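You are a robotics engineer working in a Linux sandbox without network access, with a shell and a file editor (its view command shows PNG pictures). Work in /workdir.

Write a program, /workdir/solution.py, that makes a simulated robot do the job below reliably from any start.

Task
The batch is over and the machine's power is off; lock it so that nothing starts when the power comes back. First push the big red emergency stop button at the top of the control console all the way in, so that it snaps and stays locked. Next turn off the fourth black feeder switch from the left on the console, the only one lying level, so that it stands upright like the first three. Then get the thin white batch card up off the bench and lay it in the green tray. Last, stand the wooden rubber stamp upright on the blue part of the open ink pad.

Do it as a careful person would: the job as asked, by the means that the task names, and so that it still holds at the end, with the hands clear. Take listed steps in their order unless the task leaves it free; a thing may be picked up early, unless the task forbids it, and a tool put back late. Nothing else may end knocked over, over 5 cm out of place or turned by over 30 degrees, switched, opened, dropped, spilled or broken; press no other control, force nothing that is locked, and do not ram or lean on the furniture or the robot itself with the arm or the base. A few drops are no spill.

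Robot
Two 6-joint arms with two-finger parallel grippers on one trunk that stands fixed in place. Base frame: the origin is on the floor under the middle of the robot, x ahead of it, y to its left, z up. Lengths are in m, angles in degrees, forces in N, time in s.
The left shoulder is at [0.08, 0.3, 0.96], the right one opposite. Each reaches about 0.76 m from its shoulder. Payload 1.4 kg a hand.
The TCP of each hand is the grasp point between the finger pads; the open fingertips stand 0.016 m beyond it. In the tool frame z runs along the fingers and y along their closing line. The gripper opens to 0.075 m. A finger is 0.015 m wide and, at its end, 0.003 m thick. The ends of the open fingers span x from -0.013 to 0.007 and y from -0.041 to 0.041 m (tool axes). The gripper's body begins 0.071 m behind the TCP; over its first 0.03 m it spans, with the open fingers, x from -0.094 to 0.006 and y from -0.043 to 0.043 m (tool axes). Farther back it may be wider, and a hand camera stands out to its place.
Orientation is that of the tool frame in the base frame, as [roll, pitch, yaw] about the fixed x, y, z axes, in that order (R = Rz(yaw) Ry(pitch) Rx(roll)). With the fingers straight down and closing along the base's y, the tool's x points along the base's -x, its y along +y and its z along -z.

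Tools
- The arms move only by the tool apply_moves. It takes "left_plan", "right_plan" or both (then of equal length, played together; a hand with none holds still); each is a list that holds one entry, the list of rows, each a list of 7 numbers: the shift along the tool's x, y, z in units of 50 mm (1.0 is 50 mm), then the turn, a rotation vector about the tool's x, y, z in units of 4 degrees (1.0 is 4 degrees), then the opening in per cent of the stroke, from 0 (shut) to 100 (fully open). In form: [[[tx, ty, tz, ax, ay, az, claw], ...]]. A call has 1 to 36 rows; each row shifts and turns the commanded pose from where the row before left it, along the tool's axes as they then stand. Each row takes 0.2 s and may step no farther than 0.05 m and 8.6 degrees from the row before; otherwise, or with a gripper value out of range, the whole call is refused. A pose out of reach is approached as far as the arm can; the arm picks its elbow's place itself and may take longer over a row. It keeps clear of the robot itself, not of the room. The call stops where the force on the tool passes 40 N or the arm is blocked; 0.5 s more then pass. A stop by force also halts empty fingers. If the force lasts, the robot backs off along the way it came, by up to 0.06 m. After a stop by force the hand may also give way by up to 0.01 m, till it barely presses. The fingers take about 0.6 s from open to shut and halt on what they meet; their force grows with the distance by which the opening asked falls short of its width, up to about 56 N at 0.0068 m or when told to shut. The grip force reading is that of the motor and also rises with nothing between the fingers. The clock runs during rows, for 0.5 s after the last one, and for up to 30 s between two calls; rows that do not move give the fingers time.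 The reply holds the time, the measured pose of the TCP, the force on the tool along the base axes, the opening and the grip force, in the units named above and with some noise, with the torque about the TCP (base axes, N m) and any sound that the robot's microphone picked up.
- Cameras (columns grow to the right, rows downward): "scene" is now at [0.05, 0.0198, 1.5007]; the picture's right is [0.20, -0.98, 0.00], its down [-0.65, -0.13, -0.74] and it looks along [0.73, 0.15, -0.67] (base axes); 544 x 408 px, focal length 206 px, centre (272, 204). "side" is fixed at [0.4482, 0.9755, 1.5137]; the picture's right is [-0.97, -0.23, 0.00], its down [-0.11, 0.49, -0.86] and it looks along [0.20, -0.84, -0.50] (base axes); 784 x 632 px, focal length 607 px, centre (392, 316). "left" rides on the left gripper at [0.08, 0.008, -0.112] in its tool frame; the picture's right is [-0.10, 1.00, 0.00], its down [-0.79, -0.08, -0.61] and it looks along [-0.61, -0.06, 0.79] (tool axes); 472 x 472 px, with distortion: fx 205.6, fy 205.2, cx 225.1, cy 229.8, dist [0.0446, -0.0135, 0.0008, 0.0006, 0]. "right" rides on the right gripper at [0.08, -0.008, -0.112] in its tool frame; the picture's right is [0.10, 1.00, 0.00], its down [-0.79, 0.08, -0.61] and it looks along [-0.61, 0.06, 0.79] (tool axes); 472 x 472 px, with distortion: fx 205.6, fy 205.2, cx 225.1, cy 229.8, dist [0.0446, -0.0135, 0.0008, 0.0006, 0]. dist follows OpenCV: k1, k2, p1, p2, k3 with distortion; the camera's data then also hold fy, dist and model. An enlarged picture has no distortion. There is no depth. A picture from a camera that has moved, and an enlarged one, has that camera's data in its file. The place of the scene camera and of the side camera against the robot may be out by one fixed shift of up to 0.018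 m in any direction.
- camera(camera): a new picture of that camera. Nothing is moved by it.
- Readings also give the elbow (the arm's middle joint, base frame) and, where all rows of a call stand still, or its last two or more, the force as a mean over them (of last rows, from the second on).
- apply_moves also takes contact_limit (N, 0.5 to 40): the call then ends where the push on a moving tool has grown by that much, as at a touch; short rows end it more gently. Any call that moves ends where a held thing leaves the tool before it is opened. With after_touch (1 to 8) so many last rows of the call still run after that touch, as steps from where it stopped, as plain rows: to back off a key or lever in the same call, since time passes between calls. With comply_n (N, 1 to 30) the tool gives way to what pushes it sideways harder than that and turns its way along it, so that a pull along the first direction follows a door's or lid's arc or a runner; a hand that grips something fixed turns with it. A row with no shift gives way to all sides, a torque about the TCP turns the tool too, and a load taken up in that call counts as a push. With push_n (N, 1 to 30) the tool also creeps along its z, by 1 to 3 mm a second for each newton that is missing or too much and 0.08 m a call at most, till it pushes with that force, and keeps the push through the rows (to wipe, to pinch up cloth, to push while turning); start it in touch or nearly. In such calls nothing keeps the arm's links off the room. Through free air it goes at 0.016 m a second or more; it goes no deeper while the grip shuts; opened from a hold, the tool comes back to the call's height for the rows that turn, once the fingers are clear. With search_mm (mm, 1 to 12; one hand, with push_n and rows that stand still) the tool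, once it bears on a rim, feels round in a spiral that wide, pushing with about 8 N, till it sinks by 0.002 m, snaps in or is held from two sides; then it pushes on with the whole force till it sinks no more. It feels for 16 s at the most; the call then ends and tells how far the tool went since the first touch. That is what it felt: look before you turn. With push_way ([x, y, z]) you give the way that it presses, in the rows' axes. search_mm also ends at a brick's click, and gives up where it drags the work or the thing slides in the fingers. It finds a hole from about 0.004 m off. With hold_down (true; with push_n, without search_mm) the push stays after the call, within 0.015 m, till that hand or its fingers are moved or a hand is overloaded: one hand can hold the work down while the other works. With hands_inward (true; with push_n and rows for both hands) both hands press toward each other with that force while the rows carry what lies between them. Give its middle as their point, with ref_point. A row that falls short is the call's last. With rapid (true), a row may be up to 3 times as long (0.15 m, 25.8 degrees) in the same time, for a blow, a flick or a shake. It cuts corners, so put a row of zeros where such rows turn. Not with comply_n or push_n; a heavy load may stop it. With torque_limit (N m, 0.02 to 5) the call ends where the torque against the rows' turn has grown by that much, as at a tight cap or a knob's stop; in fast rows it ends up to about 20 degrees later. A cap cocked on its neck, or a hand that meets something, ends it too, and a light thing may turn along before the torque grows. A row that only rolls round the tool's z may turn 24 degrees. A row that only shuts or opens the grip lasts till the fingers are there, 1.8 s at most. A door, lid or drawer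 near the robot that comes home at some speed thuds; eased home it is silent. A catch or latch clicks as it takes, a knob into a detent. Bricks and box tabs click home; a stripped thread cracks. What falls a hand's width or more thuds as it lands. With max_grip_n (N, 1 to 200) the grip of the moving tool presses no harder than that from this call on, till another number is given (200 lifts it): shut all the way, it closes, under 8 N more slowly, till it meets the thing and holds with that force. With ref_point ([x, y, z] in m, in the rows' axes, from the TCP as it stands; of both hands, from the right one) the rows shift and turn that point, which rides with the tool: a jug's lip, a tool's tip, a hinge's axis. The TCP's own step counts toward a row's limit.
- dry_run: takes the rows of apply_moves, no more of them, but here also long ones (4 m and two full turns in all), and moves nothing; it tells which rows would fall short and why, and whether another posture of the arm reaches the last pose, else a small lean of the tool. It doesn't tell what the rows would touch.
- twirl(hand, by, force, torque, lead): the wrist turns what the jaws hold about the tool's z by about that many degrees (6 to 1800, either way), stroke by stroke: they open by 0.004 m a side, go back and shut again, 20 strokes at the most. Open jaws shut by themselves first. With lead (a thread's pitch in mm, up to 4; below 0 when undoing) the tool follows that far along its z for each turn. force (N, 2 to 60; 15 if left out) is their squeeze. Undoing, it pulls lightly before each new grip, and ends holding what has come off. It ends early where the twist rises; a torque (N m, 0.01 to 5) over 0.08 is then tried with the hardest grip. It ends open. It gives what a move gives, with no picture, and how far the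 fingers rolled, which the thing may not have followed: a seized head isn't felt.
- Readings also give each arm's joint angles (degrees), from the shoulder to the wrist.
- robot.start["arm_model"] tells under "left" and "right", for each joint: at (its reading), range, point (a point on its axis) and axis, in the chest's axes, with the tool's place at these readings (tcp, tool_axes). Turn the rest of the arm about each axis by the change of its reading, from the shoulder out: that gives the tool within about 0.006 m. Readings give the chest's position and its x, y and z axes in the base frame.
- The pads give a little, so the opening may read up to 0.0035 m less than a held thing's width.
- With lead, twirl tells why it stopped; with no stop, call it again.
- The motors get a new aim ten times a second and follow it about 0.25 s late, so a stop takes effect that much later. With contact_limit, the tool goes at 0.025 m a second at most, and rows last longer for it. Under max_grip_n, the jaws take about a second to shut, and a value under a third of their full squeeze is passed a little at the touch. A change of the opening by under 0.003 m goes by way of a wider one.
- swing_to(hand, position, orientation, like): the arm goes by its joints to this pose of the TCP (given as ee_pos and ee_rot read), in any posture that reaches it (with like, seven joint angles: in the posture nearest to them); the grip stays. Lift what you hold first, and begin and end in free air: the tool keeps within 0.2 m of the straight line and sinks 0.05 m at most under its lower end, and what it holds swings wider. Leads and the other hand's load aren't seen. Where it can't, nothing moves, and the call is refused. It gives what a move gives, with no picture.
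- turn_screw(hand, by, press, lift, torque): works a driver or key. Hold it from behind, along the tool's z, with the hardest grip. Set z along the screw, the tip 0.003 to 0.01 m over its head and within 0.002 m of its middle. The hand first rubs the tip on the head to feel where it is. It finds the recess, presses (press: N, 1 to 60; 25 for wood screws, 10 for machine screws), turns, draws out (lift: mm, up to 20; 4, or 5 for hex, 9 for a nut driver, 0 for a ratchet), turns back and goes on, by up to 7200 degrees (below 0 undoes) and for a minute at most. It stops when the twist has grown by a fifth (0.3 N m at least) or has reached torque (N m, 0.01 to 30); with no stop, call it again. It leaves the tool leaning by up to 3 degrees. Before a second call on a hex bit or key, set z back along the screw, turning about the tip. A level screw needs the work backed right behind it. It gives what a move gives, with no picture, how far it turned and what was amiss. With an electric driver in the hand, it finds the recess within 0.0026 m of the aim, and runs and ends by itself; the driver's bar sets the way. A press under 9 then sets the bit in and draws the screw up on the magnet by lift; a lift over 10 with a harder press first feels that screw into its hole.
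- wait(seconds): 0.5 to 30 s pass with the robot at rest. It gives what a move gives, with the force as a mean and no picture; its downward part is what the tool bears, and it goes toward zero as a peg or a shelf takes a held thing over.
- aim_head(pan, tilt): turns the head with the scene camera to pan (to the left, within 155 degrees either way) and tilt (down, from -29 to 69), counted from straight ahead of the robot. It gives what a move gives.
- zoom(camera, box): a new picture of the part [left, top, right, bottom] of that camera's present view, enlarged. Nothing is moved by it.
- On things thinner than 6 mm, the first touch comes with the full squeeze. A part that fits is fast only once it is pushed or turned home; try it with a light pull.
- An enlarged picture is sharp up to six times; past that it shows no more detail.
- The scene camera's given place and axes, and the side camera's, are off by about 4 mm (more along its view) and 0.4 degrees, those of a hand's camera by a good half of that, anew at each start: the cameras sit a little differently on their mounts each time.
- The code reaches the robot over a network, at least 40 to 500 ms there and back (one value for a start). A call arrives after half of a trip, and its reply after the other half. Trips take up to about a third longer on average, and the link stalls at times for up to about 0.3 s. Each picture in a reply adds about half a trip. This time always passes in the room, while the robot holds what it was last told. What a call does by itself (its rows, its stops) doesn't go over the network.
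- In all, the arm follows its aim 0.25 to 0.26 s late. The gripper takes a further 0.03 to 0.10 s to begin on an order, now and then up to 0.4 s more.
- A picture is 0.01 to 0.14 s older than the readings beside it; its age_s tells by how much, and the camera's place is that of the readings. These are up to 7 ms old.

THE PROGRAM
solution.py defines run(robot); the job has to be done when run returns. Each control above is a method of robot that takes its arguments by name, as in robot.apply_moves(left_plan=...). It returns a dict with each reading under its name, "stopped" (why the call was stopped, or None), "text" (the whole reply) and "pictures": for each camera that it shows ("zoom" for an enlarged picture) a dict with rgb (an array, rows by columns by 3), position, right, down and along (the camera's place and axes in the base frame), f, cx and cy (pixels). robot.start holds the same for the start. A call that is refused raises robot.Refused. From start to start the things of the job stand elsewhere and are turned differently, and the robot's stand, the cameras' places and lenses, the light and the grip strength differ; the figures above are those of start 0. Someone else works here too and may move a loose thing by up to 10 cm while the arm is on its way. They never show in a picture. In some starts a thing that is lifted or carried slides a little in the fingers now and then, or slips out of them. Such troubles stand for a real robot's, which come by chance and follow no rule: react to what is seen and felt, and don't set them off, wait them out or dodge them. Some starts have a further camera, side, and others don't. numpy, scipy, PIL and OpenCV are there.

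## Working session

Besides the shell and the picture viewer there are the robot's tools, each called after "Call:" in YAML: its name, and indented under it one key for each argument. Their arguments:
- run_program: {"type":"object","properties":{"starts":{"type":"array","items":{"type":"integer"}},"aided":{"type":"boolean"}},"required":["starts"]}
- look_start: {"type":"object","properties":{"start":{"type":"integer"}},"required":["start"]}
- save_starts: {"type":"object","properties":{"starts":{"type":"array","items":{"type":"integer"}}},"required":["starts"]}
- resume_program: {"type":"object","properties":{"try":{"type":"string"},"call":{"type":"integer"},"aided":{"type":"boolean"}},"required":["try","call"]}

Start 0 reads:
t: 0.0
left_ee_pos: [0.3081, 0.2998, 0.8853]
left_ee_rot: [179.7, 0.7, 179.5]
left_wrist_force: [-0.6, 0.5, 0.3]
left_torque: [0.0, 0.02, 0.0]
left_width: 0.075
left_finger_force: 0.0
left_joint angles: [0.3, 7.8, 0.0, 118.2, 53.3, 90.3, -0.2]
left_elbow: [0.1161, 0.2999, 1.2221]
right_ee_pos: [0.3066, -0.3018, 0.8845]
right_ee_rot: [-179.7, 0.2, 180.0]
right_wrist_force: [-1.0, 0.1, 0.1]
right_torque: [0.03, 0.01, 0.02]
right_width: 0.075
right_finger_force: 0.0
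right_joint angles: [-0.3, 8.0, 0.0, 118.3, 53.5, 90.3, -0.2]
right_elbow: [0.1171, -0.2999, 1.2211]
chest position: [-0.0001, 0.0, 0.9599]
chest axes: [[1.0, 0.0, 0.0], [0.0, 1.0, 0.0], [0.0, 0.0, 1.0]]
head pan, tilt: [11.6, 41.9]
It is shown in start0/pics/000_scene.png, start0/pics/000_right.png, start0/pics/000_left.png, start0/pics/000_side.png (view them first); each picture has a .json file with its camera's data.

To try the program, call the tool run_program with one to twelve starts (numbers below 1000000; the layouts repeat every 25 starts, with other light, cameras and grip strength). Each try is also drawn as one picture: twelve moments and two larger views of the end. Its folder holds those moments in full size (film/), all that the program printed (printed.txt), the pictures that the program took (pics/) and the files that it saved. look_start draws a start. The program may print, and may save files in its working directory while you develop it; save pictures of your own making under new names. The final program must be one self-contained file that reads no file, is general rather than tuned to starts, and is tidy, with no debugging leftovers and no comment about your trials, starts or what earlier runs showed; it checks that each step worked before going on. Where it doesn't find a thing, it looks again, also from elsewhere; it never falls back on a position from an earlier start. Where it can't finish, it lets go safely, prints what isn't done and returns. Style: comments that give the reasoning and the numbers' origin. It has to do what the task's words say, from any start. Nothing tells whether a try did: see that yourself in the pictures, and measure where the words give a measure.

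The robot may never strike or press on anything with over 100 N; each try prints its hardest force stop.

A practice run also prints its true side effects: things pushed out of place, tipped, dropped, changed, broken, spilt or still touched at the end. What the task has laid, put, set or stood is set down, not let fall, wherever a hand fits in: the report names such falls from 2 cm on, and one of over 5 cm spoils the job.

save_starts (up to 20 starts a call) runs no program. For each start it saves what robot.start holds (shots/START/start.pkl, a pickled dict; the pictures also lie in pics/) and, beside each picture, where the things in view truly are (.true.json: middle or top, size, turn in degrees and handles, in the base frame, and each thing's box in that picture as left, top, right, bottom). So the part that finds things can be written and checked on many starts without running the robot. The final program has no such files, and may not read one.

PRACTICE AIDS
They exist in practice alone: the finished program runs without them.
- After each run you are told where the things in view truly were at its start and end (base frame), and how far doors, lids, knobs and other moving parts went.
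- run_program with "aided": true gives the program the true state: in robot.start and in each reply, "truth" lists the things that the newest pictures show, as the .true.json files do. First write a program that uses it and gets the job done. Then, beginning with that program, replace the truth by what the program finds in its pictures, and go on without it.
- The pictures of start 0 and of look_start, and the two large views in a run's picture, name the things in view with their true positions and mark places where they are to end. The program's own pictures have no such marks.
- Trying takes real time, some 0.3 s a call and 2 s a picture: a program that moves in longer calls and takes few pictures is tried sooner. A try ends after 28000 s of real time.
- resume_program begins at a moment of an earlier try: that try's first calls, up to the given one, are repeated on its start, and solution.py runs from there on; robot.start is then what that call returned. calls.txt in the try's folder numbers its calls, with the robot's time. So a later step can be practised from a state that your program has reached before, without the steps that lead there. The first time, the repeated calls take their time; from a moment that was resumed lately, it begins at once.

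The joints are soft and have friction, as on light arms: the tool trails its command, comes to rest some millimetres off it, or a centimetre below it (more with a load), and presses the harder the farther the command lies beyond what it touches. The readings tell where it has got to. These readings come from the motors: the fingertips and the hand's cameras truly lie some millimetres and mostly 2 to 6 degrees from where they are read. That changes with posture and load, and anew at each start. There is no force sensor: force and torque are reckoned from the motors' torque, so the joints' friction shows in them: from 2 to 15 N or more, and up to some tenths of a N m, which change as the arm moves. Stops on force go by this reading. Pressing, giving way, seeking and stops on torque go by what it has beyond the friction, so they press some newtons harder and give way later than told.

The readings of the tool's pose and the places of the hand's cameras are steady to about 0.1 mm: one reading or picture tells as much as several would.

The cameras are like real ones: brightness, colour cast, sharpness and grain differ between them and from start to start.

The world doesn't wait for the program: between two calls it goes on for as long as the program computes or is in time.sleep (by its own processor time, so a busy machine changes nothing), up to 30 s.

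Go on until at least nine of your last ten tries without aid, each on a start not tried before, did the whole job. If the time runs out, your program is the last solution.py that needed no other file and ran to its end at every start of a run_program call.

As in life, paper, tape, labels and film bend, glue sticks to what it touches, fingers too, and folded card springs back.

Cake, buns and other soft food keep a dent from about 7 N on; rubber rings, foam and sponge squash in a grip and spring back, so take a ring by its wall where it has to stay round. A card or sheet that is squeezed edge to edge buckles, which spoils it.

```bash
cd /workdir; ls -laR . | head -50; cat start0/pics/*.json; nproc; free -g; python3 -c "import cv2, scipy, numpy, sys; print(cv2.__version__, scipy.__version__, numpy.__version__, sys.version)"
```

```text
.:
total 16
drwxr-xr-x  4 agent agent 4096 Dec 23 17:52 .
drwxr-xr-x 22 root  root  4096 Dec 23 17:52 ..
drwxr-xr-x  2 agent agent 4096 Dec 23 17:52 pics
drwxr-xr-x  3 agent agent 4096 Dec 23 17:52 start0

./pics:
total 8
drwxr-xr-x 2 agent agent 4096 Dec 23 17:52 .
drwxr-xr-x 4 agent agent 4096 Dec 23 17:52 ..

./start0:
total 12
drwxr-xr-x 3 agent agent 4096 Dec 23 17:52 .
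drwxr-xr-x 4 agent agent 4096 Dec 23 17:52 ..
drwxr-xr-x 2 agent agent 4096 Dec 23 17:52 pics

./start0/pics:
total 1724
drwxr-xr-x 2 agent agent   4096 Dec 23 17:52 .
drwxr-xr-x 3 agent agent   4096 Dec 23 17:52 ..
-rw-r--r-- 1 agent agent    277 Jan  1  1970 000_left.json
-rw-r--r-- 1 agent agent 254590 Jan  1  1970 000_left.png
-rw-r--r-- 1 agent agent    276 Jan  1  1970 000_right.json
-rw-r--r-- 1 agent agent 337529 Jan  1  1970 000_right.png
-rw-r--r-- 1 agent agent    195 Jan  1  1970 000_scene.json
-rw-r--r-- 1 agent agent 351724 Jan  1  1970 000_scene.png
-rw-r--r-- 1 agent agent    199 Jan  1  1970 000_side.json
-rw-r--r-- 1 agent agent 790097 Jan  1  1970 000_side.png
{"position": [0.2261, 0.3084, 0.9955], "right": [0.1072, 0.9942, 0.0056], "down": [0.7787, -0.0874, 0.6213], "along": [0.6182, -0.0622, -0.7835], "f": 205.6, "cx": 225.1, "cy": 229.8, "fy": 205.2, "dist": [0.0446, -0.0135, 0.0008, 0.0006, 0], "model": "radial", "age_s": 0.048}{"position": [0.2274, -0.3089, 0.9959], "right": [-0.0966, 0.9954, -0.0061], "down": [0.7848, 0.08, 0.6146], "along": [0.6121, 0.0545, -0.7888], "f": 205.6, "cx": 225.1, "cy": 229.8, "fy": 205.2, "dist": [0.0446, -0.0135, 0.0008, 0.0006, 0], "model": "radial", "age_s": 0.037}{"position": [0.05, 0.0198, 1.5007], "right": [0.2014, -0.9795, 0.0], "down": [-0.6542, -0.1345, -0.7443], "along": [0.729, 0.1499, -0.6679], "f": 206.4, "cx": 272.0, "cy": 204.0, "age_s": 0.041}{"position": [0.4482, 0.9755, 1.5137], "right": [-0.9737, -0.2277, 0.0], "down": [-0.1147, 0.4906, -0.8638], "along": [0.1966, -0.8411, -0.5038], "f": 607.2, "cx": 392.0, "cy": 316.0, "age_s": 0.071}2
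               total        used        free      shared  buff/cache   available
Mem:               3           0           3           0           0           3
Swap:              0           0           0
4.12.0 1.16.1 2.3.5 3.13.15 (main, Aug  5 2026, 12:25:43) [GCC 15.3.0]
```

View /workdir/start0/pics/000_scene.png

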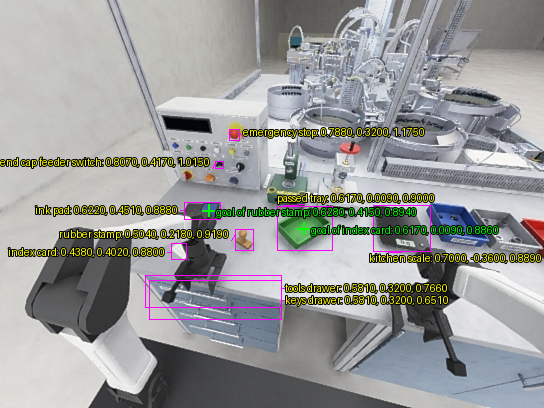

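View /workdir/start0/pics/000_side.png

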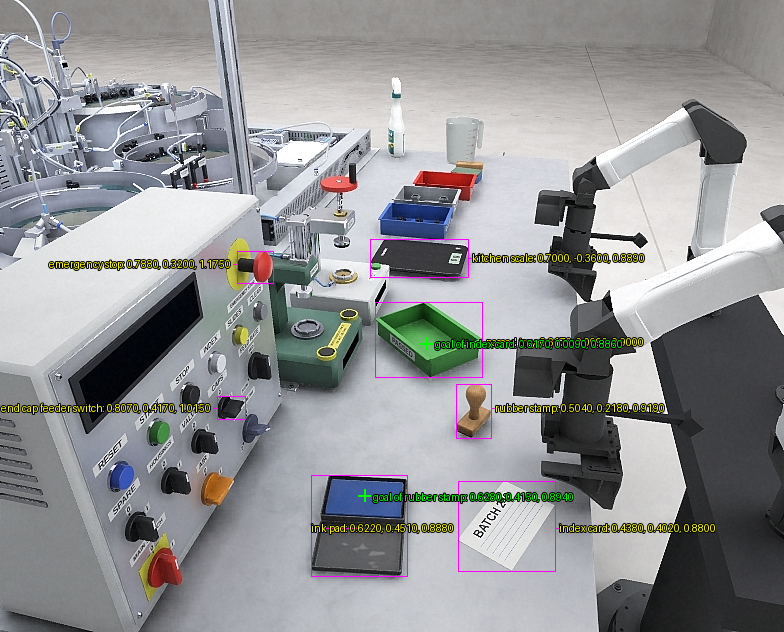

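View /workdir/start0/pics/000_left.png

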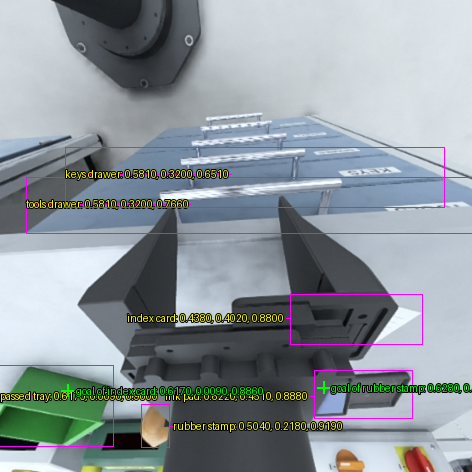

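View /workdir/start0/pics/000_right.png

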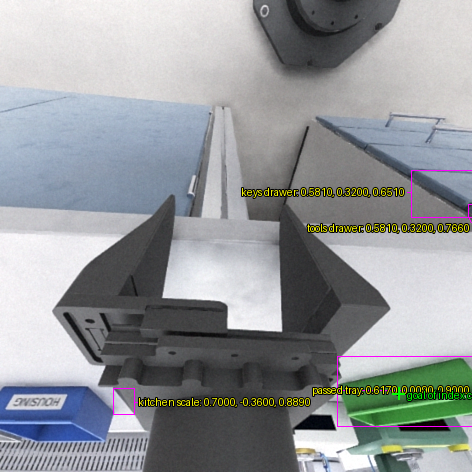

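Call:
save_starts:
  starts: [0,1,2,3,4,5,6,7,8,9,10,11,12,13,14,15,16,17,18,19]

```text
shots/0: start.pkl, pics/000_scene.true.json, pics/000_right.true.json, pics/000_left.true.json, pics/000_side.true.json
shots/1: start.pkl, pics/000_scene.true.json, pics/000_right.true.json, pics/000_left.true.json, pics/000_side.true.json
shots/2: start.pkl, pics/000_scene.true.json, pics/000_right.true.json, pics/000_left.true.json, pics/000_side.true.json
shots/3: start.pkl, pics/000_scene.true.json, pics/000_right.true.json, pics/000_left.true.json, pics/000_side.true.json
shots/4: start.pkl, pics/000_scene.true.json, pics/000_right.true.json, pics/000_left.true.json, pics/000_side.true.json
shots/5: start.pkl, pics/000_scene.true.json, pics/000_right.true.json, pics/000_left.true.json, pics/000_side.true.json
shots/6: start.pkl, pics/000_scene.true.json, pics/000_right.true.json, pics/000_left.true.json, pics/000_side.true.json
shots/7: start.pkl, pics/000_scene.true.json, pics/000_right.true.json, pics/000_left.true.json, pics/000_side.true.json
shots/8: start.pkl, pics/000_scene.true.json, pics/000_right.true.json, pics/000_left.true.json, pics/000_side.true.json
shots/9: start.pkl, pics/000_scene.true.json, pics/000_right.true.json, pics/000_left.true.json, pics/000_side.true.json
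shots/10: start.pkl, pics/000_scene.true.json, pics/000_right.true.json, pics/000_left.true.json, pics/000_side.true.json
shots/11: start.pkl, pics/000_scene.true.json, pics/000_right.true.json, pics/000_left.true.json, pics/000_side.true.json
shots/12: start.pkl, pics/000_scene.true.json, pics/000_right.true.json, pics/000_left.true.json, pics/000_side.true.json
shots/13: start.pkl, pics/000_scene.true.json, pics/000_right.true.json, pics/000_left.true.json, pics/000_side.true.json
shots/14: start.pkl, pics/000_scene.true.json, pics/000_right.true.json, pics/000_left.true.json, pics/000_side.true.json
shots/15: start.pkl, pics/000_scene.true.json, pics/000_right.true.json, pics/000_left.true.json, pics/000_side.true.json
shots/16: start.pkl, pics/000_scene.true.json, pics/000_right.true.json, pics/000_left.true.json, pics/000_side.true.json
shots/17: start.pkl, pics/000_scene.true.json, pics/000_right.true.json, pics/000_left.true.json, pics/000_side.true.json
shots/18: start.pkl, pics/000_scene.true.json, pics/000_right.true.json, pics/000_left.true.json, pics/000_side.true.json
shots/19: start.pkl, pics/000_scene.true.json, pics/000_right.true.json, pics/000_left.true.json, pics/000_side.true.json
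```

Call:
save_starts:
  starts: [20,21,22,23,24]

```text
shots/20: start.pkl, pics/000_scene.true.json, pics/000_right.true.json, pics/000_left.true.json, pics/000_side.true.json
shots/21: start.pkl, pics/000_scene.true.json, pics/000_right.true.json, pics/000_left.true.json, pics/000_side.true.json
shots/22: start.pkl, pics/000_scene.true.json, pics/000_right.true.json, pics/000_left.true.json, pics/000_side.true.json
shots/23: start.pkl, pics/000_scene.true.json, pics/000_right.true.json, pics/000_left.true.json, pics/000_side.true.json
shots/24: start.pkl, pics/000_scene.true.json, pics/000_right.true.json, pics/000_left.true.json, pics/000_side.true.json
```

```bash
cd /workdir; ls shots/0 shots/0/pics; cat shots/0/pics/000_scene.true.json; echo; python3 -c "
import pickle,numpy as np
d=pickle.load(open('shots/0/start.pkl','rb'))
for k,v in d.items():
    if k=='pictures':
        for c,p in v.items(): print(c,{a:(b.shape if a=='rgb' else b) for a,b in p.items()})
    else: print(k,repr(v))
"
```

```text
shots/0:
pics
start.pkl

shots/0/pics:
000_left.json
000_left.png
000_left.true.json
000_right.json
000_right.png
000_right.true.json
000_scene.json
000_scene.png
000_scene.true.json
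000_side.json
000_side.png
000_side.true.json
{"time_s": 0.0, "things": [{"name": "emergency stop", "centre": [0.788, 0.32, 1.175], "handles": [[0.781, 0.32, 1.175]], "moves": "slides", "axis": [1.0, 0.0, 0.0], "now": 0.0, "shut_open": [0.0, 0.008], "box": [229, 129, 239, 140]}, {"name": "end cap feeder switch", "centre": [0.807, 0.417, 1.015], "handles": [[0.8, 0.417, 1.015]], "moves": "turns", "axis": [1.0, 0.0, 0.0], "pivot": [0.818, 0.417, 1.015], "now": 90.0, "shut_open": [0.0, 90.0], "box": [215, 161, 223, 168]}, {"name": "index card", "centre": [0.438, 0.402, 0.88], "size": [0.127, 0.076, 0.001], "yaw": -113.0, "tilt": 0, "foot_top_z": [0.88, 0.881], "box": [171, 243, 186, 259]}, {"name": "passed tray", "centre": [0.617, 0.009, 0.9], "size": [0.173, 0.126, 0.04], "yaw": 137.0, "tilt": 0, "foot_top_z": [0.88, 0.92], "box": [277, 206, 332, 250]}, {"name": "rubber stamp", "centre": [0.504, 0.218, 0.919], "size": [0.062, 0.032, 0.078], "yaw": 67.0, "tilt": 0, "foot_top_z": [0.88, 0.958], "handles": [[0.504, 0.218, 0.941]], "box": [235, 229, 253, 250]}, {"name": "ink pad", "top": [0.628, 0.415, 0.894], "size": [0.096, 0.058], "yaw": 9.0}, {"name": "tools drawer", "centre": [0.581, 0.32, 0.766], "handles": [[0.325, 0.32, 0.805]], "moves": "slides", "axis": [-1.0, 0.0, 0.0], "now": 0.0, "shut_open": [0.0, 0.4], "box": [145, 275, 281, 307]}, {"name": "ink pad", "centre": [0.622, 0.451, 0.888], "size": [0.11, 0.144, 0.016], "yaw": 9.0, "tilt": 0, "foot_top_z": [0.88, 0.896], "box": [184, 202, 220, 219]}, {"name": "keys drawer", "centre": [0.581, 0.32, 0.651], "handles": [[0.325, 0.32, 0.69]], "moves": "slides", "axis": [-1.0, 0.0, 0.0], "now": 0.0, "shut_open": [0.0, 0.4], "box": [149, 280, 281, 319]}, {"name": "kitchen scale", "centre": [0.7, -0.36, 0.889], "size": [0.17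, 0.22, 0.018], "yaw": -90.0, "tilt": 0, "foot_top_z": [0.88, 0.898], "box": [373, 205, 430, 251]}]}
stopped None
text 't: 0.0\nleft_ee_pos: [0.3081, 0.2998, 0.8853]\nleft_ee_rot: [179.7, 0.7, 179.5]\nleft_wrist_force: [-0.6, 0.5, 0.3]\nleft_torque: [0.0, 0.02, 0.0]\nleft_width: 0.075\nleft_finger_force: 0.0\nleft_joint angles: [0.3, 7.8, 0.0, 118.2, 53.3, 90.3, -0.2]\nleft_elbow: [0.1161, 0.2999, 1.2221]\nright_ee_pos: [0.3066, -0.3018, 0.8845]\nright_ee_rot: [-179.7, 0.2, 180.0]\nright_wrist_force: [-1.0, 0.1, 0.1]\nright_torque: [0.03, 0.01, 0.02]\nright_width: 0.075\nright_finger_force: 0.0\nright_joint angles: [-0.3, 8.0, 0.0, 118.3, 53.5, 90.3, -0.2]\nright_elbow: [0.1171, -0.2999, 1.2211]\nchest position: [-0.0001, 0.0, 0.9599]\nchest axes: [[1.0, 0.0, 0.0], [0.0, 1.0, 0.0], [0.0, 0.0, 1.0]]\nhead pan, tilt: [11.6, 41.9]'
t 0.0
left_ee_pos [0.3081, 0.2998, 0.8853]
left_ee_rot [179.7, 0.7, 179.5]
left_wrist_force [-0.6, 0.5, 0.3]
left_torque [0.0, 0.02, 0.0]
left_width 0.075
left_finger_force 0.0
left_joint angles [0.3, 7.8, 0.0, 118.2, 53.3, 90.3, -0.2]
left_elbow [0.1161, 0.2999, 1.2221]
right_ee_pos [0.3066, -0.3018, 0.8845]
right_ee_rot [-179.7, 0.2, 180.0]
right_wrist_force [-1.0, 0.1, 0.1]
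right_torque [0.03, 0.01, 0.02]
right_width 0.075
right_finger_force 0.0
right_joint angles [-0.3, 8.0, 0.0, 118.3, 53.5, 90.3, -0.2]
right_elbow [0.1171, -0.2999, 1.2211]
chest position [-0.0001, 0.0, 0.9599]
chest axes [[1.0, 0.0, 0.0], [0.0, 1.0, 0.0], [0.0, 0.0, 1.0]]
head pan, tilt [11.6, 41.9]
scene {'position': array([0.05  , 0.0198, 1.5007]), 'right': array([ 0.2014, -0.9795,  0.    ]), 'down': array([-0.6542, -0.1345, -0.7443]), 'along': array([ 0.729 ,  0.1499, -0.6679]), 'f': 206.4, 'cx': 272.0, 'cy': 204.0, 'age_s': 0.041, 'rgb': (408, 544, 3)}
right {'position': array([ 0.2274, -0.3089,  0.9959]), 'right': array([-0.0966,  0.9954, -0.0061]), 'down': array([0.7848, 0.08  , 0.6146]), 'along': array([ 0.6121,  0.0545, -0.7888]), 'f': 205.6, 'cx': 225.1, 'cy': 229.8, 'fy': 205.2, 'dist': array([ 0.0446, -0.0135,  0.0008,  0.0006,  0.    ]), 'model': 'radial', 'age_s': 0.037, 'rgb': (472, 472, 3)}
left {'position': array([0.2261, 0.3084, 0.9955]), 'right': array([0.1072, 0.9942, 0.0056]), 'down': array([ 0.7787, -0.0874,  0.6213]), 'along': array([ 0.6182, -0.0622, -0.7835]), 'f': 205.6, 'cx': 225.1, 'cy': 229.8, 'fy': 205.2, 'dist': array([ 0.0446, -0.0135,  0.0008,  0.0006,  0.    ]), 'model': 'radial', 'age_s': 0.048, 'rgb': (472, 472, 3)}
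side {'position': array([0.4482, 0.9755, 1.5137]), 'right': array([-0.9737, -0.2277,  0.    ]), 'down': array([-0.1147,  0.4906, -0.8638]), 'along': array([ 0.1966, -0.8411, -0.5038]), 'f': 607.2, 'cx': 392.0, 'cy': 316.0, 'age_s': 0.071, 'rgb': (632, 784, 3)}
arm_model {'left': {'at': [0.28, 7.81, 0.0, 118.21, 53.29, 90.3, -0.25], 'range': [[-148.0, 173.0], [-88.0, 118.0], [0.0, 0.0], [2.0, 175.0], [-88.0, 88.0], [2.0, 178.0], [-118.0, 118.0]], 'point': [[0.06, 0.3, -0.0409], [0.08, 0.2999, 0.0], [0.08, 0.2999, 0.0], [0.1159, 0.2997, 0.2615], [0.3493, 0.2986, 0.166], [0.3897, 0.2984, 0.0924], [0.3506, 0.2988, 0.0567]], 'axis': [[0.0, 0.0, -1.0], [0.0049, 1.0, 0.0], [0.0, 0.0, 0.0], [0.0049, 1.0, 0.0], [0.0049, 1.0, 0.0], [0.9999, -0.0049, 0.0118], [-0.0118, -0.0051, 0.9999]], 'slides': [False, False, False, False, False, False, False], 'tcp': [0.3082, 0.2998, -0.0748], 'tool_axes': [[-0.9999, 0.0092, -0.0118], [0.0092, 0.9999, 0.0053], [0.0118, 0.0051, -0.9999]]}, 'right': {'at': [-0.25, 7.98, 0.0, 118.29, 53.52, 90.26, -0.24], 'range': [[-148.0, 173.0], [-88.0, 118.0], [0.0, 0.0], [2.0, 175.0], [-88.0, 88.0], [2.0, 178.0], [-118.0, 118.0]], 'point': [[0.06, -0.3, -0.0409], [0.08, -0.3001, 0.0], [0.08, -0.3001, 0.0], [0.1167, -0.3002, 0.2614], [0.3497, -0.3012, 0.1649], [0.3895, -0.3014, 0.091], [0.3501, -0.3014, 0.0556]], 'axis': [[0.0, 0.0, 1.0], [0.0044, 1.0, 0.0], [0.0, 0.0, 0.0], [0.0044, 1.0, 0.0], [0.0044, 1.0, 0.0], [-1.0, 0.0044, -0.0036], [0.0036, -0.0045, -1.0]], 'slides': [False, False, False, False, False, False, False], 'tcp': [0.3065, -0.302, -0.0756], 'tool_axes': [[-1.0, 0.0003, -0.0036], [0.0003, 1.0, -0.0045], [0.0036, -0.0045, -1.0]]}}
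```

```bash
cd /workdir; cat > tab.py <<'E'
import json,pickle,glob,numpy as np
for s in range(25):
    d=pickle.load(open(f'shots/{s}/start.pkl','rb'))
    T={}
    for f in glob.glob(f'shots/{s}/pics/*.true.json'):
        for t in json.load(open(f))['things']:
            T[t['name']+('_top' if 'top' in t else '')]=t
    print('==',s,list(d['pictures']),d['head pan, tilt'],d['left_ee_pos'],d['right_ee_pos'],d['chest position'], d['pictures']['scene']['f'],d['pictures']['scene']['rgb'].shape,d['pictures']['left']['f'],d['pictures']['left']['rgb'].shape)
    for k in ['emergency stop','end cap feeder switch','index card','passed tray','rubber stamp','ink pad_top','ink pad','tools drawer']:
        t=T.get(k)
        if t: print('   ',k,t.get('centre',t.get('top')),t.get('size',''),t.get('yaw',''),t.get('axis',''),t.get('now',''))
        else: print('   ',k,'MISSING')
    print('   other',[k for k in T if k not in ['emergency stop','end cap feeder switch','index card','passed tray','rubber stamp','ink pad_top','ink pad','tools drawer']])
E
python3 tab.py
```

```text
== 0 ['scene', 'right', 'left', 'side'] [11.6, 41.9] [0.3081, 0.2998, 0.8853] [0.3066, -0.3018, 0.8845] [-0.0001, 0.0, 0.9599] 206.4 (408, 544, 3) 205.6 (472, 472, 3)
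    emergency stop [0.788, 0.32, 1.175]   [1.0, 0.0, 0.0] 0.0
    end cap feeder switch [0.807, 0.417, 1.015]   [1.0, 0.0, 0.0] 90.0
    index card [0.438, 0.402, 0.88] [0.127, 0.076, 0.001] -113.0  
    passed tray [0.617, 0.009, 0.9] [0.173, 0.126, 0.04] 137.0  
    rubber stamp [0.504, 0.218, 0.919] [0.062, 0.032, 0.078] 67.0  
    ink pad_top [0.628, 0.415, 0.894] [0.096, 0.058] 9.0  
    ink pad [0.622, 0.451, 0.888] [0.11, 0.144, 0.016] 9.0  
    tools drawer [0.581, 0.32, 0.766]   [-1.0, 0.0, 0.0] 0.0
   other ['keys drawer', 'kitchen scale']
== 1 ['scene', 'right', 'left', 'side'] [13.4, 43.8] [0.2383, 0.4635, 1.0347] [0.2378, -0.4644, 0.8849] [0.0001, 0.0, 0.9599] 242.5 (408, 544, 3) 205.6 (472, 472, 3)
    emergency stop [0.738, 0.22, 1.175]   [1.0, 0.0, 0.0] 0.0
    end cap feeder switch [0.757, 0.317, 1.015]   [1.0, 0.0, 0.0] 90.0
    index card [0.349, 0.188, 0.88] [0.127, 0.076, 0.001] 121.0  
    passed tray [0.545, 0.098, 0.9] [0.173, 0.126, 0.04] -5.0  
    rubber stamp [0.476, 0.25, 0.919] [0.062, 0.032, 0.078] 121.0  
    ink pad_top [0.569, 0.435, 0.894] [0.096, 0.058] -174.0  
    ink pad [0.573, 0.399, 0.888] [0.11, 0.144, 0.016] -174.0  
    tools drawer MISSING
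   other ['kitchen scale tare button', 'kitchen scale']
== 2 ['scene', 'right', 'left', 'side'] [-24.8, 47.1] [0.3968, 0.3007, 0.8856] [0.306, -0.3025, 0.8843] [-0.0, -0.0001, 0.96] 251.0 (408, 544, 3) 205.6 (472, 472, 3)
    emergency stop [0.788, -0.23, 1.175]   [1.0, 0.0, 0.0] 0.0
    end cap feeder switch [0.807, -0.133, 1.015]   [1.0, 0.0, 0.0] 90.0
    index card [0.471, -0.237, 0.88] [0.127, 0.076, 0.001] -180.0  
    passed tray [0.454, -0.412, 0.9] [0.173, 0.126, 0.04] -22.0  
    rubber stamp [0.461, -0.164, 0.919] [0.062, 0.032, 0.078] -122.0  
    ink pad_top [0.415, 0.065, 0.894] [0.096, 0.058] -158.0  
    ink pad [0.429, 0.031, 0.888] [0.11, 0.144, 0.016] -158.0  
    tools drawer [0.581, -0.23, 0.766]   [-1.0, 0.0, 0.0] 0.0
   other ['keys drawer']
== 3 ['scene', 'right', 'left', 'side'] [3.5, 47.3] [0.2929, 0.378, 0.8848] [0.3977, -0.301, 0.8846] [-0.0, 0.0001, 0.96] 268.4 (408, 544, 3) 205.6 (472, 472, 3)
    emergency stop [0.791, 0.253, 1.175]   [0.71, 0.71, 0.0] 0.0
    end cap feeder switch [0.736, 0.335, 1.015]   [0.71, 0.71, 0.0] 90.0
    index card [0.51, 0.071, 0.88] [0.127, 0.076, 0.001] 59.0  
    passed tray [0.691, -0.117, 0.9] [0.173, 0.126, 0.04] 15.0  
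    rubber stamp [0.64, 0.078, 0.919] [0.062, 0.032, 0.078] 34.0  
    ink pad_top [0.398, 0.226, 0.894] [0.096, 0.058] -149.0  
    ink pad [0.416, 0.195, 0.888] [0.11, 0.144, 0.016] -149.0  
    tools drawer MISSING
   other ['main switch', 'spare housing feeder switch', 'main housing feeder switch', 'reset button', 'air shut-off valve', 'start button', 'valve body feeder switch', 'stop button']
== 4 ['scene', 'right', 'left', 'side'] [29.5, 41.8] [0.2367, 0.4636, 1.0345] [0.2356, -0.4632, 0.8844] [0.0, 0.0002, 0.96] 234.1 (408, 544, 3) 205.6 (472, 472, 3)
    emergency stop [0.738, 0.32, 1.175]   [1.0, 0.0, 0.0] 0.0
    end cap feeder switch [0.757, 0.417, 1.015]   [1.0, 0.0, 0.0] 90.0
    index card [0.385, 0.259, 0.88] [0.127, 0.076, 0.001] 179.0  
    passed tray [0.463, 0.008, 0.9] [0.173, 0.126, 0.04] 165.0  
    rubber stamp [0.646, 0.319, 0.919] [0.062, 0.032, 0.078] -138.0  
    ink pad_top [0.357, 0.6, 0.894] [0.096, 0.058] -128.0  
    ink pad [0.385, 0.578, 0.888] [0.11, 0.144, 0.016] -128.0  
    tools drawer [0.531, 0.32, 0.766]   [-1.0, 0.0, 0.0] 0.0
   other ['kitchen scale tare button', 'kitchen scale', 'left cupboard door']
== 5 ['scene', 'right', 'left', 'side'] [-7.9, 47.6] [0.3966, 0.2974, 0.885] [0.3062, -0.3022, 0.8843] [0.0, 0.0, 0.9601] 228.4 (408, 544, 3) 205.6 (472, 472, 3)
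    emergency stop [0.788, -0.23, 1.175]   [1.0, 0.0, 0.0] 0.0
    end cap feeder switch [0.807, -0.133, 1.015]   [1.0, 0.0, 0.0] 90.0
    index card [0.519, -0.242, 0.88] [0.127, 0.076, 0.001] 180.0  
    passed tray [0.522, -0.481, 0.9] [0.173, 0.126, 0.04] -144.0  
    rubber stamp [0.525, -0.322, 0.919] [0.062, 0.032, 0.078] -168.0  
    ink pad_top [0.474, 0.039, 0.894] [0.096, 0.058] -167.0  
    ink pad [0.482, 0.004, 0.888] [0.11, 0.144, 0.016] -167.0  
    tools drawer [0.581, -0.23, 0.766]   [-1.0, 0.0, 0.0] 0.0
   other ['keys drawer']
== 6 ['scene', 'right', 'left', 'side'] [-27.7, 40.8] [0.3974, 0.3001, 0.886] [0.3078, -0.3022, 0.8847] [0.0001, -0.0001, 0.96] 268.6 (408, 544, 3) 205.6 (472, 472, 3)
    emergency stop [0.788, -0.23, 1.175]   [1.0, 0.0, 0.0] 0.0
    end cap feeder switch [0.807, -0.133, 1.015]   [1.0, 0.0, 0.0] 90.0
    index card [0.411, -0.223, 0.88] [0.127, 0.076, 0.001] 89.0  
    passed tray [0.616, -0.445, 0.9] [0.173, 0.126, 0.04] 24.0  
    rubber stamp [0.587, -0.271, 0.919] [0.062, 0.032, 0.078] 179.0  
    ink pad_top [0.571, -0.014, 0.894] [0.096, 0.058] -164.0  
    ink pad [0.581, -0.049, 0.888] [0.11, 0.144, 0.016] -164.0  
    tools drawer [0.581, -0.23, 0.766]   [-1.0, 0.0, 0.0] 0.0
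   other ['keys drawer']
== 7 ['scene', 'right', 'left', 'side'] [33.0, 41.5] [0.3064, 0.3024, 0.8844] [0.3027, -0.3017, 0.8842] [0.0001, 0.0002, 0.96] 231.5 (408, 544, 3) 205.6 (472, 472, 3)
    emergency stop [0.788, 0.27, 1.175]   [1.0, 0.0, 0.0] 0.0
    end cap feeder switch [0.807, 0.367, 1.015]   [1.0, 0.0, 0.0] 90.0
    index card [0.465, 0.292, 0.88] [0.127, 0.076, 0.001] 114.0  
    passed tray [0.613, 0.024, 0.9] [0.173, 0.126, 0.04] 161.0  
    rubber stamp [0.62, 0.299, 0.919] [0.062, 0.032, 0.078] 117.0  
    ink pad_top [0.374, 0.483, 0.894] [0.096, 0.058] -168.0  
    ink pad [0.381, 0.448, 0.888] [0.11, 0.144, 0.016] -168.0  
    tools drawer [0.581, 0.27, 0.766]   [-1.0, 0.0, 0.0] 0.0
   other ['keys drawer', 'kitchen scale']
== 8 ['scene', 'right', 'left', 'side'] [-24.2, 35.4] [0.397, 0.3001, 0.8851] [0.3066, -0.302, 0.8845] [0.0002, 0.0002, 0.96] 272.5 (408, 544, 3) 205.6 (472, 472, 3)
    emergency stop [0.788, -0.23, 1.175]   [1.0, 0.0, 0.0] 0.0
    end cap feeder switch [0.807, -0.133, 1.015]   [1.0, 0.0, 0.0] 90.0
    index card [0.476, -0.254, 0.88] [0.127, 0.076, 0.001] -16.0  
    passed tray [0.455, -0.464, 0.9] [0.173, 0.126, 0.04] -166.0  
    rubber stamp [0.682, -0.319, 0.919] [0.062, 0.032, 0.078] -81.0  
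    ink pad_top [0.556, 0.026, 0.894] [0.096, 0.058] -168.0  
    ink pad [0.564, -0.009, 0.888] [0.11, 0.144, 0.016] -168.0  
    tools drawer [0.581, -0.23, 0.766]   [-1.0, 0.0, 0.0] 0.0
   other ['keys drawer']
== 9 ['scene', 'right', 'left', 'side'] [5.3, 45.0] [0.3049, 0.3001, 0.8861] [0.3068, -0.303, 0.8845] [-0.0001, -0.0, 0.96] 258.1 (408, 544, 3) 205.6 (472, 472, 3)
    emergency stop [0.788, 0.32, 1.175]   [1.0, 0.0, 0.0] 0.0
    end cap feeder switch [0.807, 0.417, 1.015]   [1.0, 0.0, 0.0] 90.0
    index card [0.388, 0.246, 0.88] [0.127, 0.076, 0.001] 124.0  
    passed tray [0.542, 0.039, 0.9] [0.173, 0.126, 0.04] -107.0  
    rubber stamp [0.707, 0.279, 0.919] [0.062, 0.032, 0.078] 16.0  
    ink pad_top [0.599, 0.463, 0.894] [0.096, 0.058] -57.0  
    ink pad [0.63, 0.483, 0.888] [0.11, 0.144, 0.016] -57.0  
    tools drawer [0.581, 0.32, 0.766]   [-1.0, 0.0, 0.0] 0.0
   other ['kitchen scale tare button', 'keys drawer', 'kitchen scale']
== 10 ['scene', 'right', 'left', 'side'] [13.3, 41.4] [0.2933, 0.376, 0.8847] [0.3966, -0.2983, 0.8843] [0.0001, -0.0, 0.9598] 275.8 (408, 544, 3) 205.6 (472, 472, 3)
    emergency stop [0.791, 0.253, 1.175]   [0.71, 0.71, 0.0] 0.0
    end cap feeder switch [0.736, 0.335, 1.015]   [0.71, 0.71, 0.0] 90.0
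    index card [0.533, 0.035, 0.88] [0.127, 0.076, 0.001] 19.0  
    passed tray [0.718, -0.091, 0.9] [0.173, 0.126, 0.04] -142.0  
    rubber stamp [0.682, 0.174, 0.919] [0.062, 0.032, 0.078] -149.0  
    ink pad_top [0.482, 0.223, 0.894] [0.096, 0.058] -34.0  
    ink pad [0.502, 0.253, 0.888] [0.11, 0.144, 0.016] -34.0  
    tools drawer MISSING
   other ['main switch', 'spare housing feeder switch', 'main housing feeder switch', 'reset button', 'air shut-off valve', 'start button', 'valve body feeder switch', 'stop button']
== 11 ['scene', 'right', 'left', 'side'] [1.8, 49.2] [0.3049, 0.302, 0.8867] [0.3066, -0.3019, 0.8847] [-0.0, -0.0002, 0.96] 231.9 (408, 544, 3) 205.6 (472, 472, 3)
    emergency stop [0.788, 0.22, 1.175]   [1.0, 0.0, 0.0] 0.0
    end cap feeder switch [0.807, 0.317, 1.015]   [1.0, 0.0, 0.0] 90.0
    index card [0.395, 0.199, 0.88] [0.127, 0.076, 0.001] -106.0  
    passed tray [0.571, -0.067, 0.9] [0.173, 0.126, 0.04] -176.0  
    rubber stamp [0.501, 0.105, 0.919] [0.062, 0.032, 0.078] -23.0  
    ink pad_top [0.581, 0.404, 0.894] [0.096, 0.058] -48.0  
    ink pad [0.608, 0.428, 0.888] [0.11, 0.144, 0.016] -48.0  
    tools drawer [0.581, 0.22, 0.766]   [-1.0, 0.0, 0.0] 0.0
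   other ['keys drawer', 'kitchen scale tare button', 'kitchen scale']
== 12 ['scene', 'right', 'left', 'side'] [8.8, 38.5] [0.3079, 0.3028, 0.8869] [0.3109, -0.304, 0.8869] [0.0, 0.0002, 0.9599] 248.0 (408, 544, 3) 205.6 (472, 472, 3)
    emergency stop [0.788, 0.22, 1.175]   [1.0, 0.0, 0.0] 0.0
    end cap feeder switch [0.807, 0.317, 1.015]   [1.0, 0.0, 0.0] 90.0
    index card [0.467, 0.252, 0.88] [0.127, 0.076, 0.001] 137.0  
    passed tray [0.614, -0.013, 0.9] [0.173, 0.126, 0.04] -26.0  
    rubber stamp [0.638, 0.129, 0.919] [0.062, 0.032, 0.078] -100.0  
    ink pad_top [0.579, 0.403, 0.894] [0.096, 0.058] -171.0  
    ink pad [0.585, 0.367, 0.888] [0.11, 0.144, 0.016] -171.0  
    tools drawer [0.581, 0.22, 0.766]   [-1.0, 0.0, 0.0] 0.0
   other ['kitchen scale tare button', 'keys drawer', 'kitchen scale']
== 13 ['scene', 'right', 'left', 'side'] [26.2, 46.6] [0.2926, 0.376, 0.8848] [0.303, -0.3015, 0.8842] [0.0001, -0.0001, 0.9599] 252.2 (408, 544, 3) 205.6 (472, 472, 3)
    emergency stop [0.788, 0.22, 1.175]   [1.0, 0.0, 0.0] 0.0
    end cap feeder switch [0.807, 0.317, 1.015]   [1.0, 0.0, 0.0] 90.0
    index card [0.47, 0.096, 0.88] [0.127, 0.076, 0.001] 32.0  
    passed tray [0.638, -0.021, 0.9] [0.173, 0.126, 0.04] -89.0  
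    rubber stamp [0.629, 0.252, 0.919] [0.062, 0.032, 0.078] 88.0  
    ink pad_top [0.383, 0.288, 0.894] [0.096, 0.058] 2.0  
    ink pad [0.382, 0.324, 0.888] [0.11, 0.144, 0.016] 2.0  
    tools drawer [0.581, 0.22, 0.766]   [-1.0, 0.0, 0.0] 0.0
   other ['kitchen scale tare button', 'keys drawer', 'kitchen scale']
== 14 ['scene', 'right', 'left', 'side'] [-16.3, 50.8] [0.3035, 0.3025, 1.0331] [0.2386, -0.4617, 1.0343] [-0.0001, 0.0001, 0.96] 227.9 (408, 544, 3) 205.6 (472, 472, 3)
    emergency stop [0.738, -0.08, 1.175]   [1.0, 0.0, 0.0] 0.0
    end cap feeder switch [0.757, 0.017, 1.015]   [1.0, 0.0, 0.0] 90.0
    index card [0.348, -0.087, 0.88] [0.127, 0.076, 0.001] -63.0  
    passed tray [0.544, -0.399, 0.9] [0.173, 0.126, 0.04] -28.0  
    rubber stamp [0.615, -0.116, 0.919] [0.062, 0.032, 0.078] -29.0  
    ink pad_top [0.395, 0.127, 0.894] [0.096, 0.058] 65.0  
    ink pad [0.362, 0.143, 0.888] [0.11, 0.144, 0.016] 65.0  
    tools drawer MISSING
   other []
== 15 ['scene', 'right', 'left', 'side'] [12.4, 45.3] [0.3769, 0.4086, 0.8887] [0.3978, -0.3013, 0.8848] [0.0001, 0.0001, 0.9601] 252.9 (408, 544, 3) 205.6 (472, 472, 3)
    emergency stop [0.791, 0.253, 1.175]   [0.71, 0.71, 0.0] 0.0
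    end cap feeder switch [0.736, 0.335, 1.015]   [0.71, 0.71, 0.0] 90.0
    index card [0.595, -0.012, 0.88] [0.127, 0.076, 0.001] 176.0  
    passed tray [0.79, -0.06, 0.9] [0.173, 0.126, 0.04] 52.0  
    rubber stamp [0.704, 0.206, 0.919] [0.062, 0.032, 0.078] -130.0  
    ink pad_top [0.435, 0.108, 0.894] [0.096, 0.058] -60.0  
    ink pad [0.466, 0.126, 0.888] [0.11, 0.144, 0.016] -60.0  
    tools drawer MISSING
   other ['main switch', 'spare housing feeder switch', 'main housing feeder switch', 'reset button', 'air shut-off valve', 'start button', 'valve body feeder switch', 'stop button', 'pressure regulator']
== 16 ['scene', 'right', 'left', 'side'] [5.3, 42.4] [0.2924, 0.379, 0.8848] [0.3959, -0.3029, 0.8842] [-0.0, -0.0, 0.96] 204.7 (408, 544, 3) 205.6 (472, 472, 3)
    emergency stop [0.791, 0.253, 1.175]   [0.71, 0.71, 0.0] 0.0
    end cap feeder switch [0.736, 0.335, 1.015]   [0.71, 0.71, 0.0] 90.0
    index card [0.576, -0.01, 0.88] [0.127, 0.076, 0.001] -24.0  
    passed tray [0.692, -0.19, 0.9] [0.173, 0.126, 0.04] 112.0  
    rubber stamp [0.642, 0.075, 0.919] [0.062, 0.032, 0.078] -80.0  
    ink pad_top [0.443, 0.244, 0.894] [0.096, 0.058] -32.0  
    ink pad [0.462, 0.275, 0.888] [0.11, 0.144, 0.016] -32.0  
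    tools drawer MISSING
   other ['main switch', 'spare housing feeder switch', 'main housing feeder switch', 'reset button', 'air shut-off valve', 'start button', 'valve body feeder switch', 'stop button']
== 17 ['scene', 'right', 'left', 'side'] [-14.8, 34.9] [0.3971, 0.3032, 0.8849] [0.3068, -0.2983, 0.8841] [0.0, 0.0, 0.96] 209.0 (408, 544, 3) 205.6 (472, 472, 3)
    emergency stop [0.788, -0.23, 1.175]   [1.0, 0.0, 0.0] 0.0
    end cap feeder switch [0.807, -0.133, 1.015]   [1.0, 0.0, 0.0] 90.0
    index card [0.441, -0.393, 0.88] [0.127, 0.076, 0.001] -55.0  
    passed tray [0.637, -0.409, 0.9] [0.173, 0.126, 0.04] -94.0  
    rubber stamp [0.696, -0.234, 0.919] [0.062, 0.032, 0.078] -154.0  
    ink pad_top [0.528, -0.072, 0.894] [0.096, 0.058] 52.0  
    ink pad [0.499, -0.05, 0.888] [0.11, 0.144, 0.016] 52.0  
    tools drawer [0.581, -0.23, 0.766]   [-1.0, 0.0, 0.0] 0.0
   other ['keys drawer']
== 18 ['scene', 'right', 'left', 'side'] [18.4, 42.3] [0.3065, 0.3025, 0.8856] [0.3067, -0.3021, 0.8845] [-0.0, -0.0001, 0.96] 271.1 (408, 544, 3) 205.6 (472, 472, 3)
    emergency stop [0.788, 0.27, 1.175]   [1.0, 0.0, 0.0] 0.0
    end cap feeder switch [0.807, 0.367, 1.015]   [1.0, 0.0, 0.0] 90.0
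    index card [0.495, 0.209, 0.88] [0.127, 0.076, 0.001] 137.0  
    passed tray [0.495, 0.006, 0.9] [0.173, 0.126, 0.04] 55.0  
    rubber stamp [0.643, 0.178, 0.919] [0.062, 0.032, 0.078] -16.0  
    ink pad_top [0.557, 0.349, 0.894] [0.096, 0.058] 28.0  
    ink pad [0.54, 0.381, 0.888] [0.11, 0.144, 0.016] 28.0  
    tools drawer [0.581, 0.27, 0.766]   [-1.0, 0.0, 0.0] 0.0
   other ['kitchen scale tare button', 'keys drawer', 'kitchen scale']
== 19 ['scene', 'right', 'left', 'side'] [4.9, 48.0] [0.3028, 0.3032, 0.8892] [0.3063, -0.3024, 0.8841] [-0.0002, -0.0001, 0.96] 260.1 (408, 544, 3) 205.6 (472, 472, 3)
    emergency stop [0.788, 0.27, 1.175]   [1.0, 0.0, 0.0] 0.0
    end cap feeder switch [0.807, 0.367, 1.015]   [1.0, 0.0, 0.0] 90.0
    index card [0.457, 0.306, 0.88] [0.127, 0.076, 0.001] -179.0  
    passed tray [0.426, -0.041, 0.9] [0.173, 0.126, 0.04] -177.0  
    rubber stamp [0.649, 0.228, 0.919] [0.062, 0.032, 0.078] 27.0  
    ink pad_top [0.615, 0.397, 0.894] [0.096, 0.058] 41.0  
    ink pad [0.591, 0.424, 0.888] [0.11, 0.144, 0.016] 41.0  
    tools drawer [0.581, 0.27, 0.766]   [-1.0, 0.0, 0.0] 0.0
   other ['kitchen scale tare button', 'keys drawer', 'kitchen scale']
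== 20 ['scene', 'right', 'left', 'side'] [6.8, 44.8] [0.2988, 0.2443, 1.033] [0.2362, -0.4631, 1.0347] [0.0001, 0.0, 0.9602] 255.7 (408, 544, 3) 205.6 (472, 472, 3)
    emergency stop [0.738, 0.12, 1.175]   [1.0, 0.0, 0.0] 0.0
    end cap feeder switch [0.757, 0.217, 1.015]   [1.0, 0.0, 0.0] 90.0
    index card [0.347, 0.077, 0.88] [0.127, 0.076, 0.001] -140.0  
    passed tray [0.549, -0.154, 0.9] [0.173, 0.126, 0.04] -179.0  
    rubber stamp [0.471, 0.094, 0.919] [0.062, 0.032, 0.078] 48.0  
    ink pad_top [0.355, 0.2, 0.894] [0.096, 0.058] 2.0  
    ink pad [0.354, 0.236, 0.888] [0.11, 0.144, 0.016] 2.0  
    tools drawer [0.531, 0.12, 0.766]   [-1.0, 0.0, 0.0] 0.0
   other ['kitchen scale']
== 21 ['scene', 'right', 'left', 'side'] [13.5, 42.7] [0.306, 0.3022, 0.8852] [0.3073, -0.2995, 0.8845] [-0.0001, -0.0, 0.96] 226.9 (408, 544, 3) 205.6 (472, 472, 3)
    emergency stop [0.788, 0.22, 1.175]   [1.0, 0.0, 0.0] 0.0
    end cap feeder switch [0.807, 0.317, 1.015]   [1.0, 0.0, 0.0] 90.0
    index card [0.486, 0.111, 0.88] [0.127, 0.076, 0.001] -5.0  
    passed tray [0.442, -0.075, 0.9] [0.173, 0.126, 0.04] 102.0  
    rubber stamp [0.637, 0.108, 0.919] [0.062, 0.032, 0.078] -174.0  
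    ink pad_top [0.489, 0.485, 0.894] [0.096, 0.058] -90.0  
    ink pad [0.525, 0.485, 0.888] [0.11, 0.144, 0.016] -90.0  
    tools drawer [0.581, 0.22, 0.766]   [-1.0, 0.0, 0.0] 0.0
   other ['keys drawer', 'kitchen scale tare button', 'kitchen scale']
== 22 ['scene', 'right', 'left', 'side'] [3.8, 42.4] [0.2949, 0.3776, 0.8854] [0.3978, -0.2996, 0.8847] [0.0, -0.0, 0.96] 241.6 (408, 544, 3) 205.6 (472, 472, 3)
    emergency stop [0.791, 0.253, 1.175]   [0.71, 0.71, 0.0] 0.0
    end cap feeder switch [0.736, 0.335, 1.015]   [0.71, 0.71, 0.0] 90.0
    index card [0.525, 0.051, 0.88] [0.127, 0.076, 0.001] -5.0  
    passed tray [0.654, -0.169, 0.9] [0.173, 0.126, 0.04] -41.0  
    rubber stamp [0.67, -0.016, 0.919] [0.062, 0.032, 0.078] -89.0  
    ink pad_top [0.541, 0.229, 0.894] [0.096, 0.058] -48.0  
    ink pad [0.568, 0.253, 0.888] [0.11, 0.144, 0.016] -48.0  
    tools drawer MISSING
   other ['main switch', 'spare housing feeder switch', 'main housing feeder switch', 'reset button', 'air shut-off valve', 'start button', 'valve body feeder switch', 'stop button']
== 23 ['scene', 'right', 'left', 'side'] [7.8, 37.7] [0.3046, 0.3022, 0.885] [0.3086, -0.3006, 0.8843] [-0.0001, -0.0, 0.96] 262.3 (408, 544, 3) 205.6 (472, 472, 3)
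    emergency stop [0.788, 0.27, 1.175]   [1.0, 0.0, 0.0] 0.0
    end cap feeder switch [0.807, 0.367, 1.015]   [1.0, 0.0, 0.0] 90.0
    index card [0.465, 0.217, 0.88] [0.127, 0.076, 0.001] 114.0  
    passed tray [0.559, -0.026, 0.9] [0.173, 0.126, 0.04] -169.0  
    rubber stamp [0.594, 0.186, 0.919] [0.062, 0.032, 0.078] 89.0  
    ink pad_top [0.652, 0.453, 0.894] [0.096, 0.058] 27.0  
    ink pad [0.635, 0.485, 0.888] [0.11, 0.144, 0.016] 27.0  
    tools drawer [0.581, 0.27, 0.766]   [-1.0, 0.0, 0.0] 0.0
   other ['kitchen scale tare button', 'keys drawer', 'kitchen scale']
== 24 ['scene', 'right', 'left', 'side'] [15.1, 45.3] [0.3085, 0.3015, 0.8851] [0.3074, -0.302, 0.8843] [-0.0001, -0.0, 0.9602] 259.3 (408, 544, 3) 205.6 (472, 472, 3)
    emergency stop [0.788, 0.22, 1.175]   [1.0, 0.0, 0.0] 0.0
    end cap feeder switch [0.807, 0.317, 1.015]   [1.0, 0.0, 0.0] 90.0
    index card [0.38, 0.108, 0.88] [0.127, 0.076, 0.001] -116.0  
    passed tray [0.584, -0.065, 0.9] [0.173, 0.126, 0.04] 114.0  
    rubber stamp [0.62, 0.157, 0.919] [0.062, 0.032, 0.078] -39.0  
    ink pad_top [0.5, 0.405, 0.894] [0.096, 0.058] 62.0  
    ink pad [0.468, 0.422, 0.888] [0.11, 0.144, 0.016] 62.0  
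    tools drawer [0.581, 0.22, 0.766]   [-1.0, 0.0, 0.0] 0.0
   other ['keys drawer', 'kitchen scale tare button', 'kitchen scale']
```

```bash
cd /workdir; python3 -c "
from PIL import Image
ims=[Image.open(f'shots/{s}/pics/000_scene.png') for s in range(12)]
W=Image.new('RGB',(544*3,408*4))
for i,m in enumerate(ims): W.paste(m,(i%3*544,i//3*408))
W.save('pics/m1.png')
"
```

```text
(no output)
```

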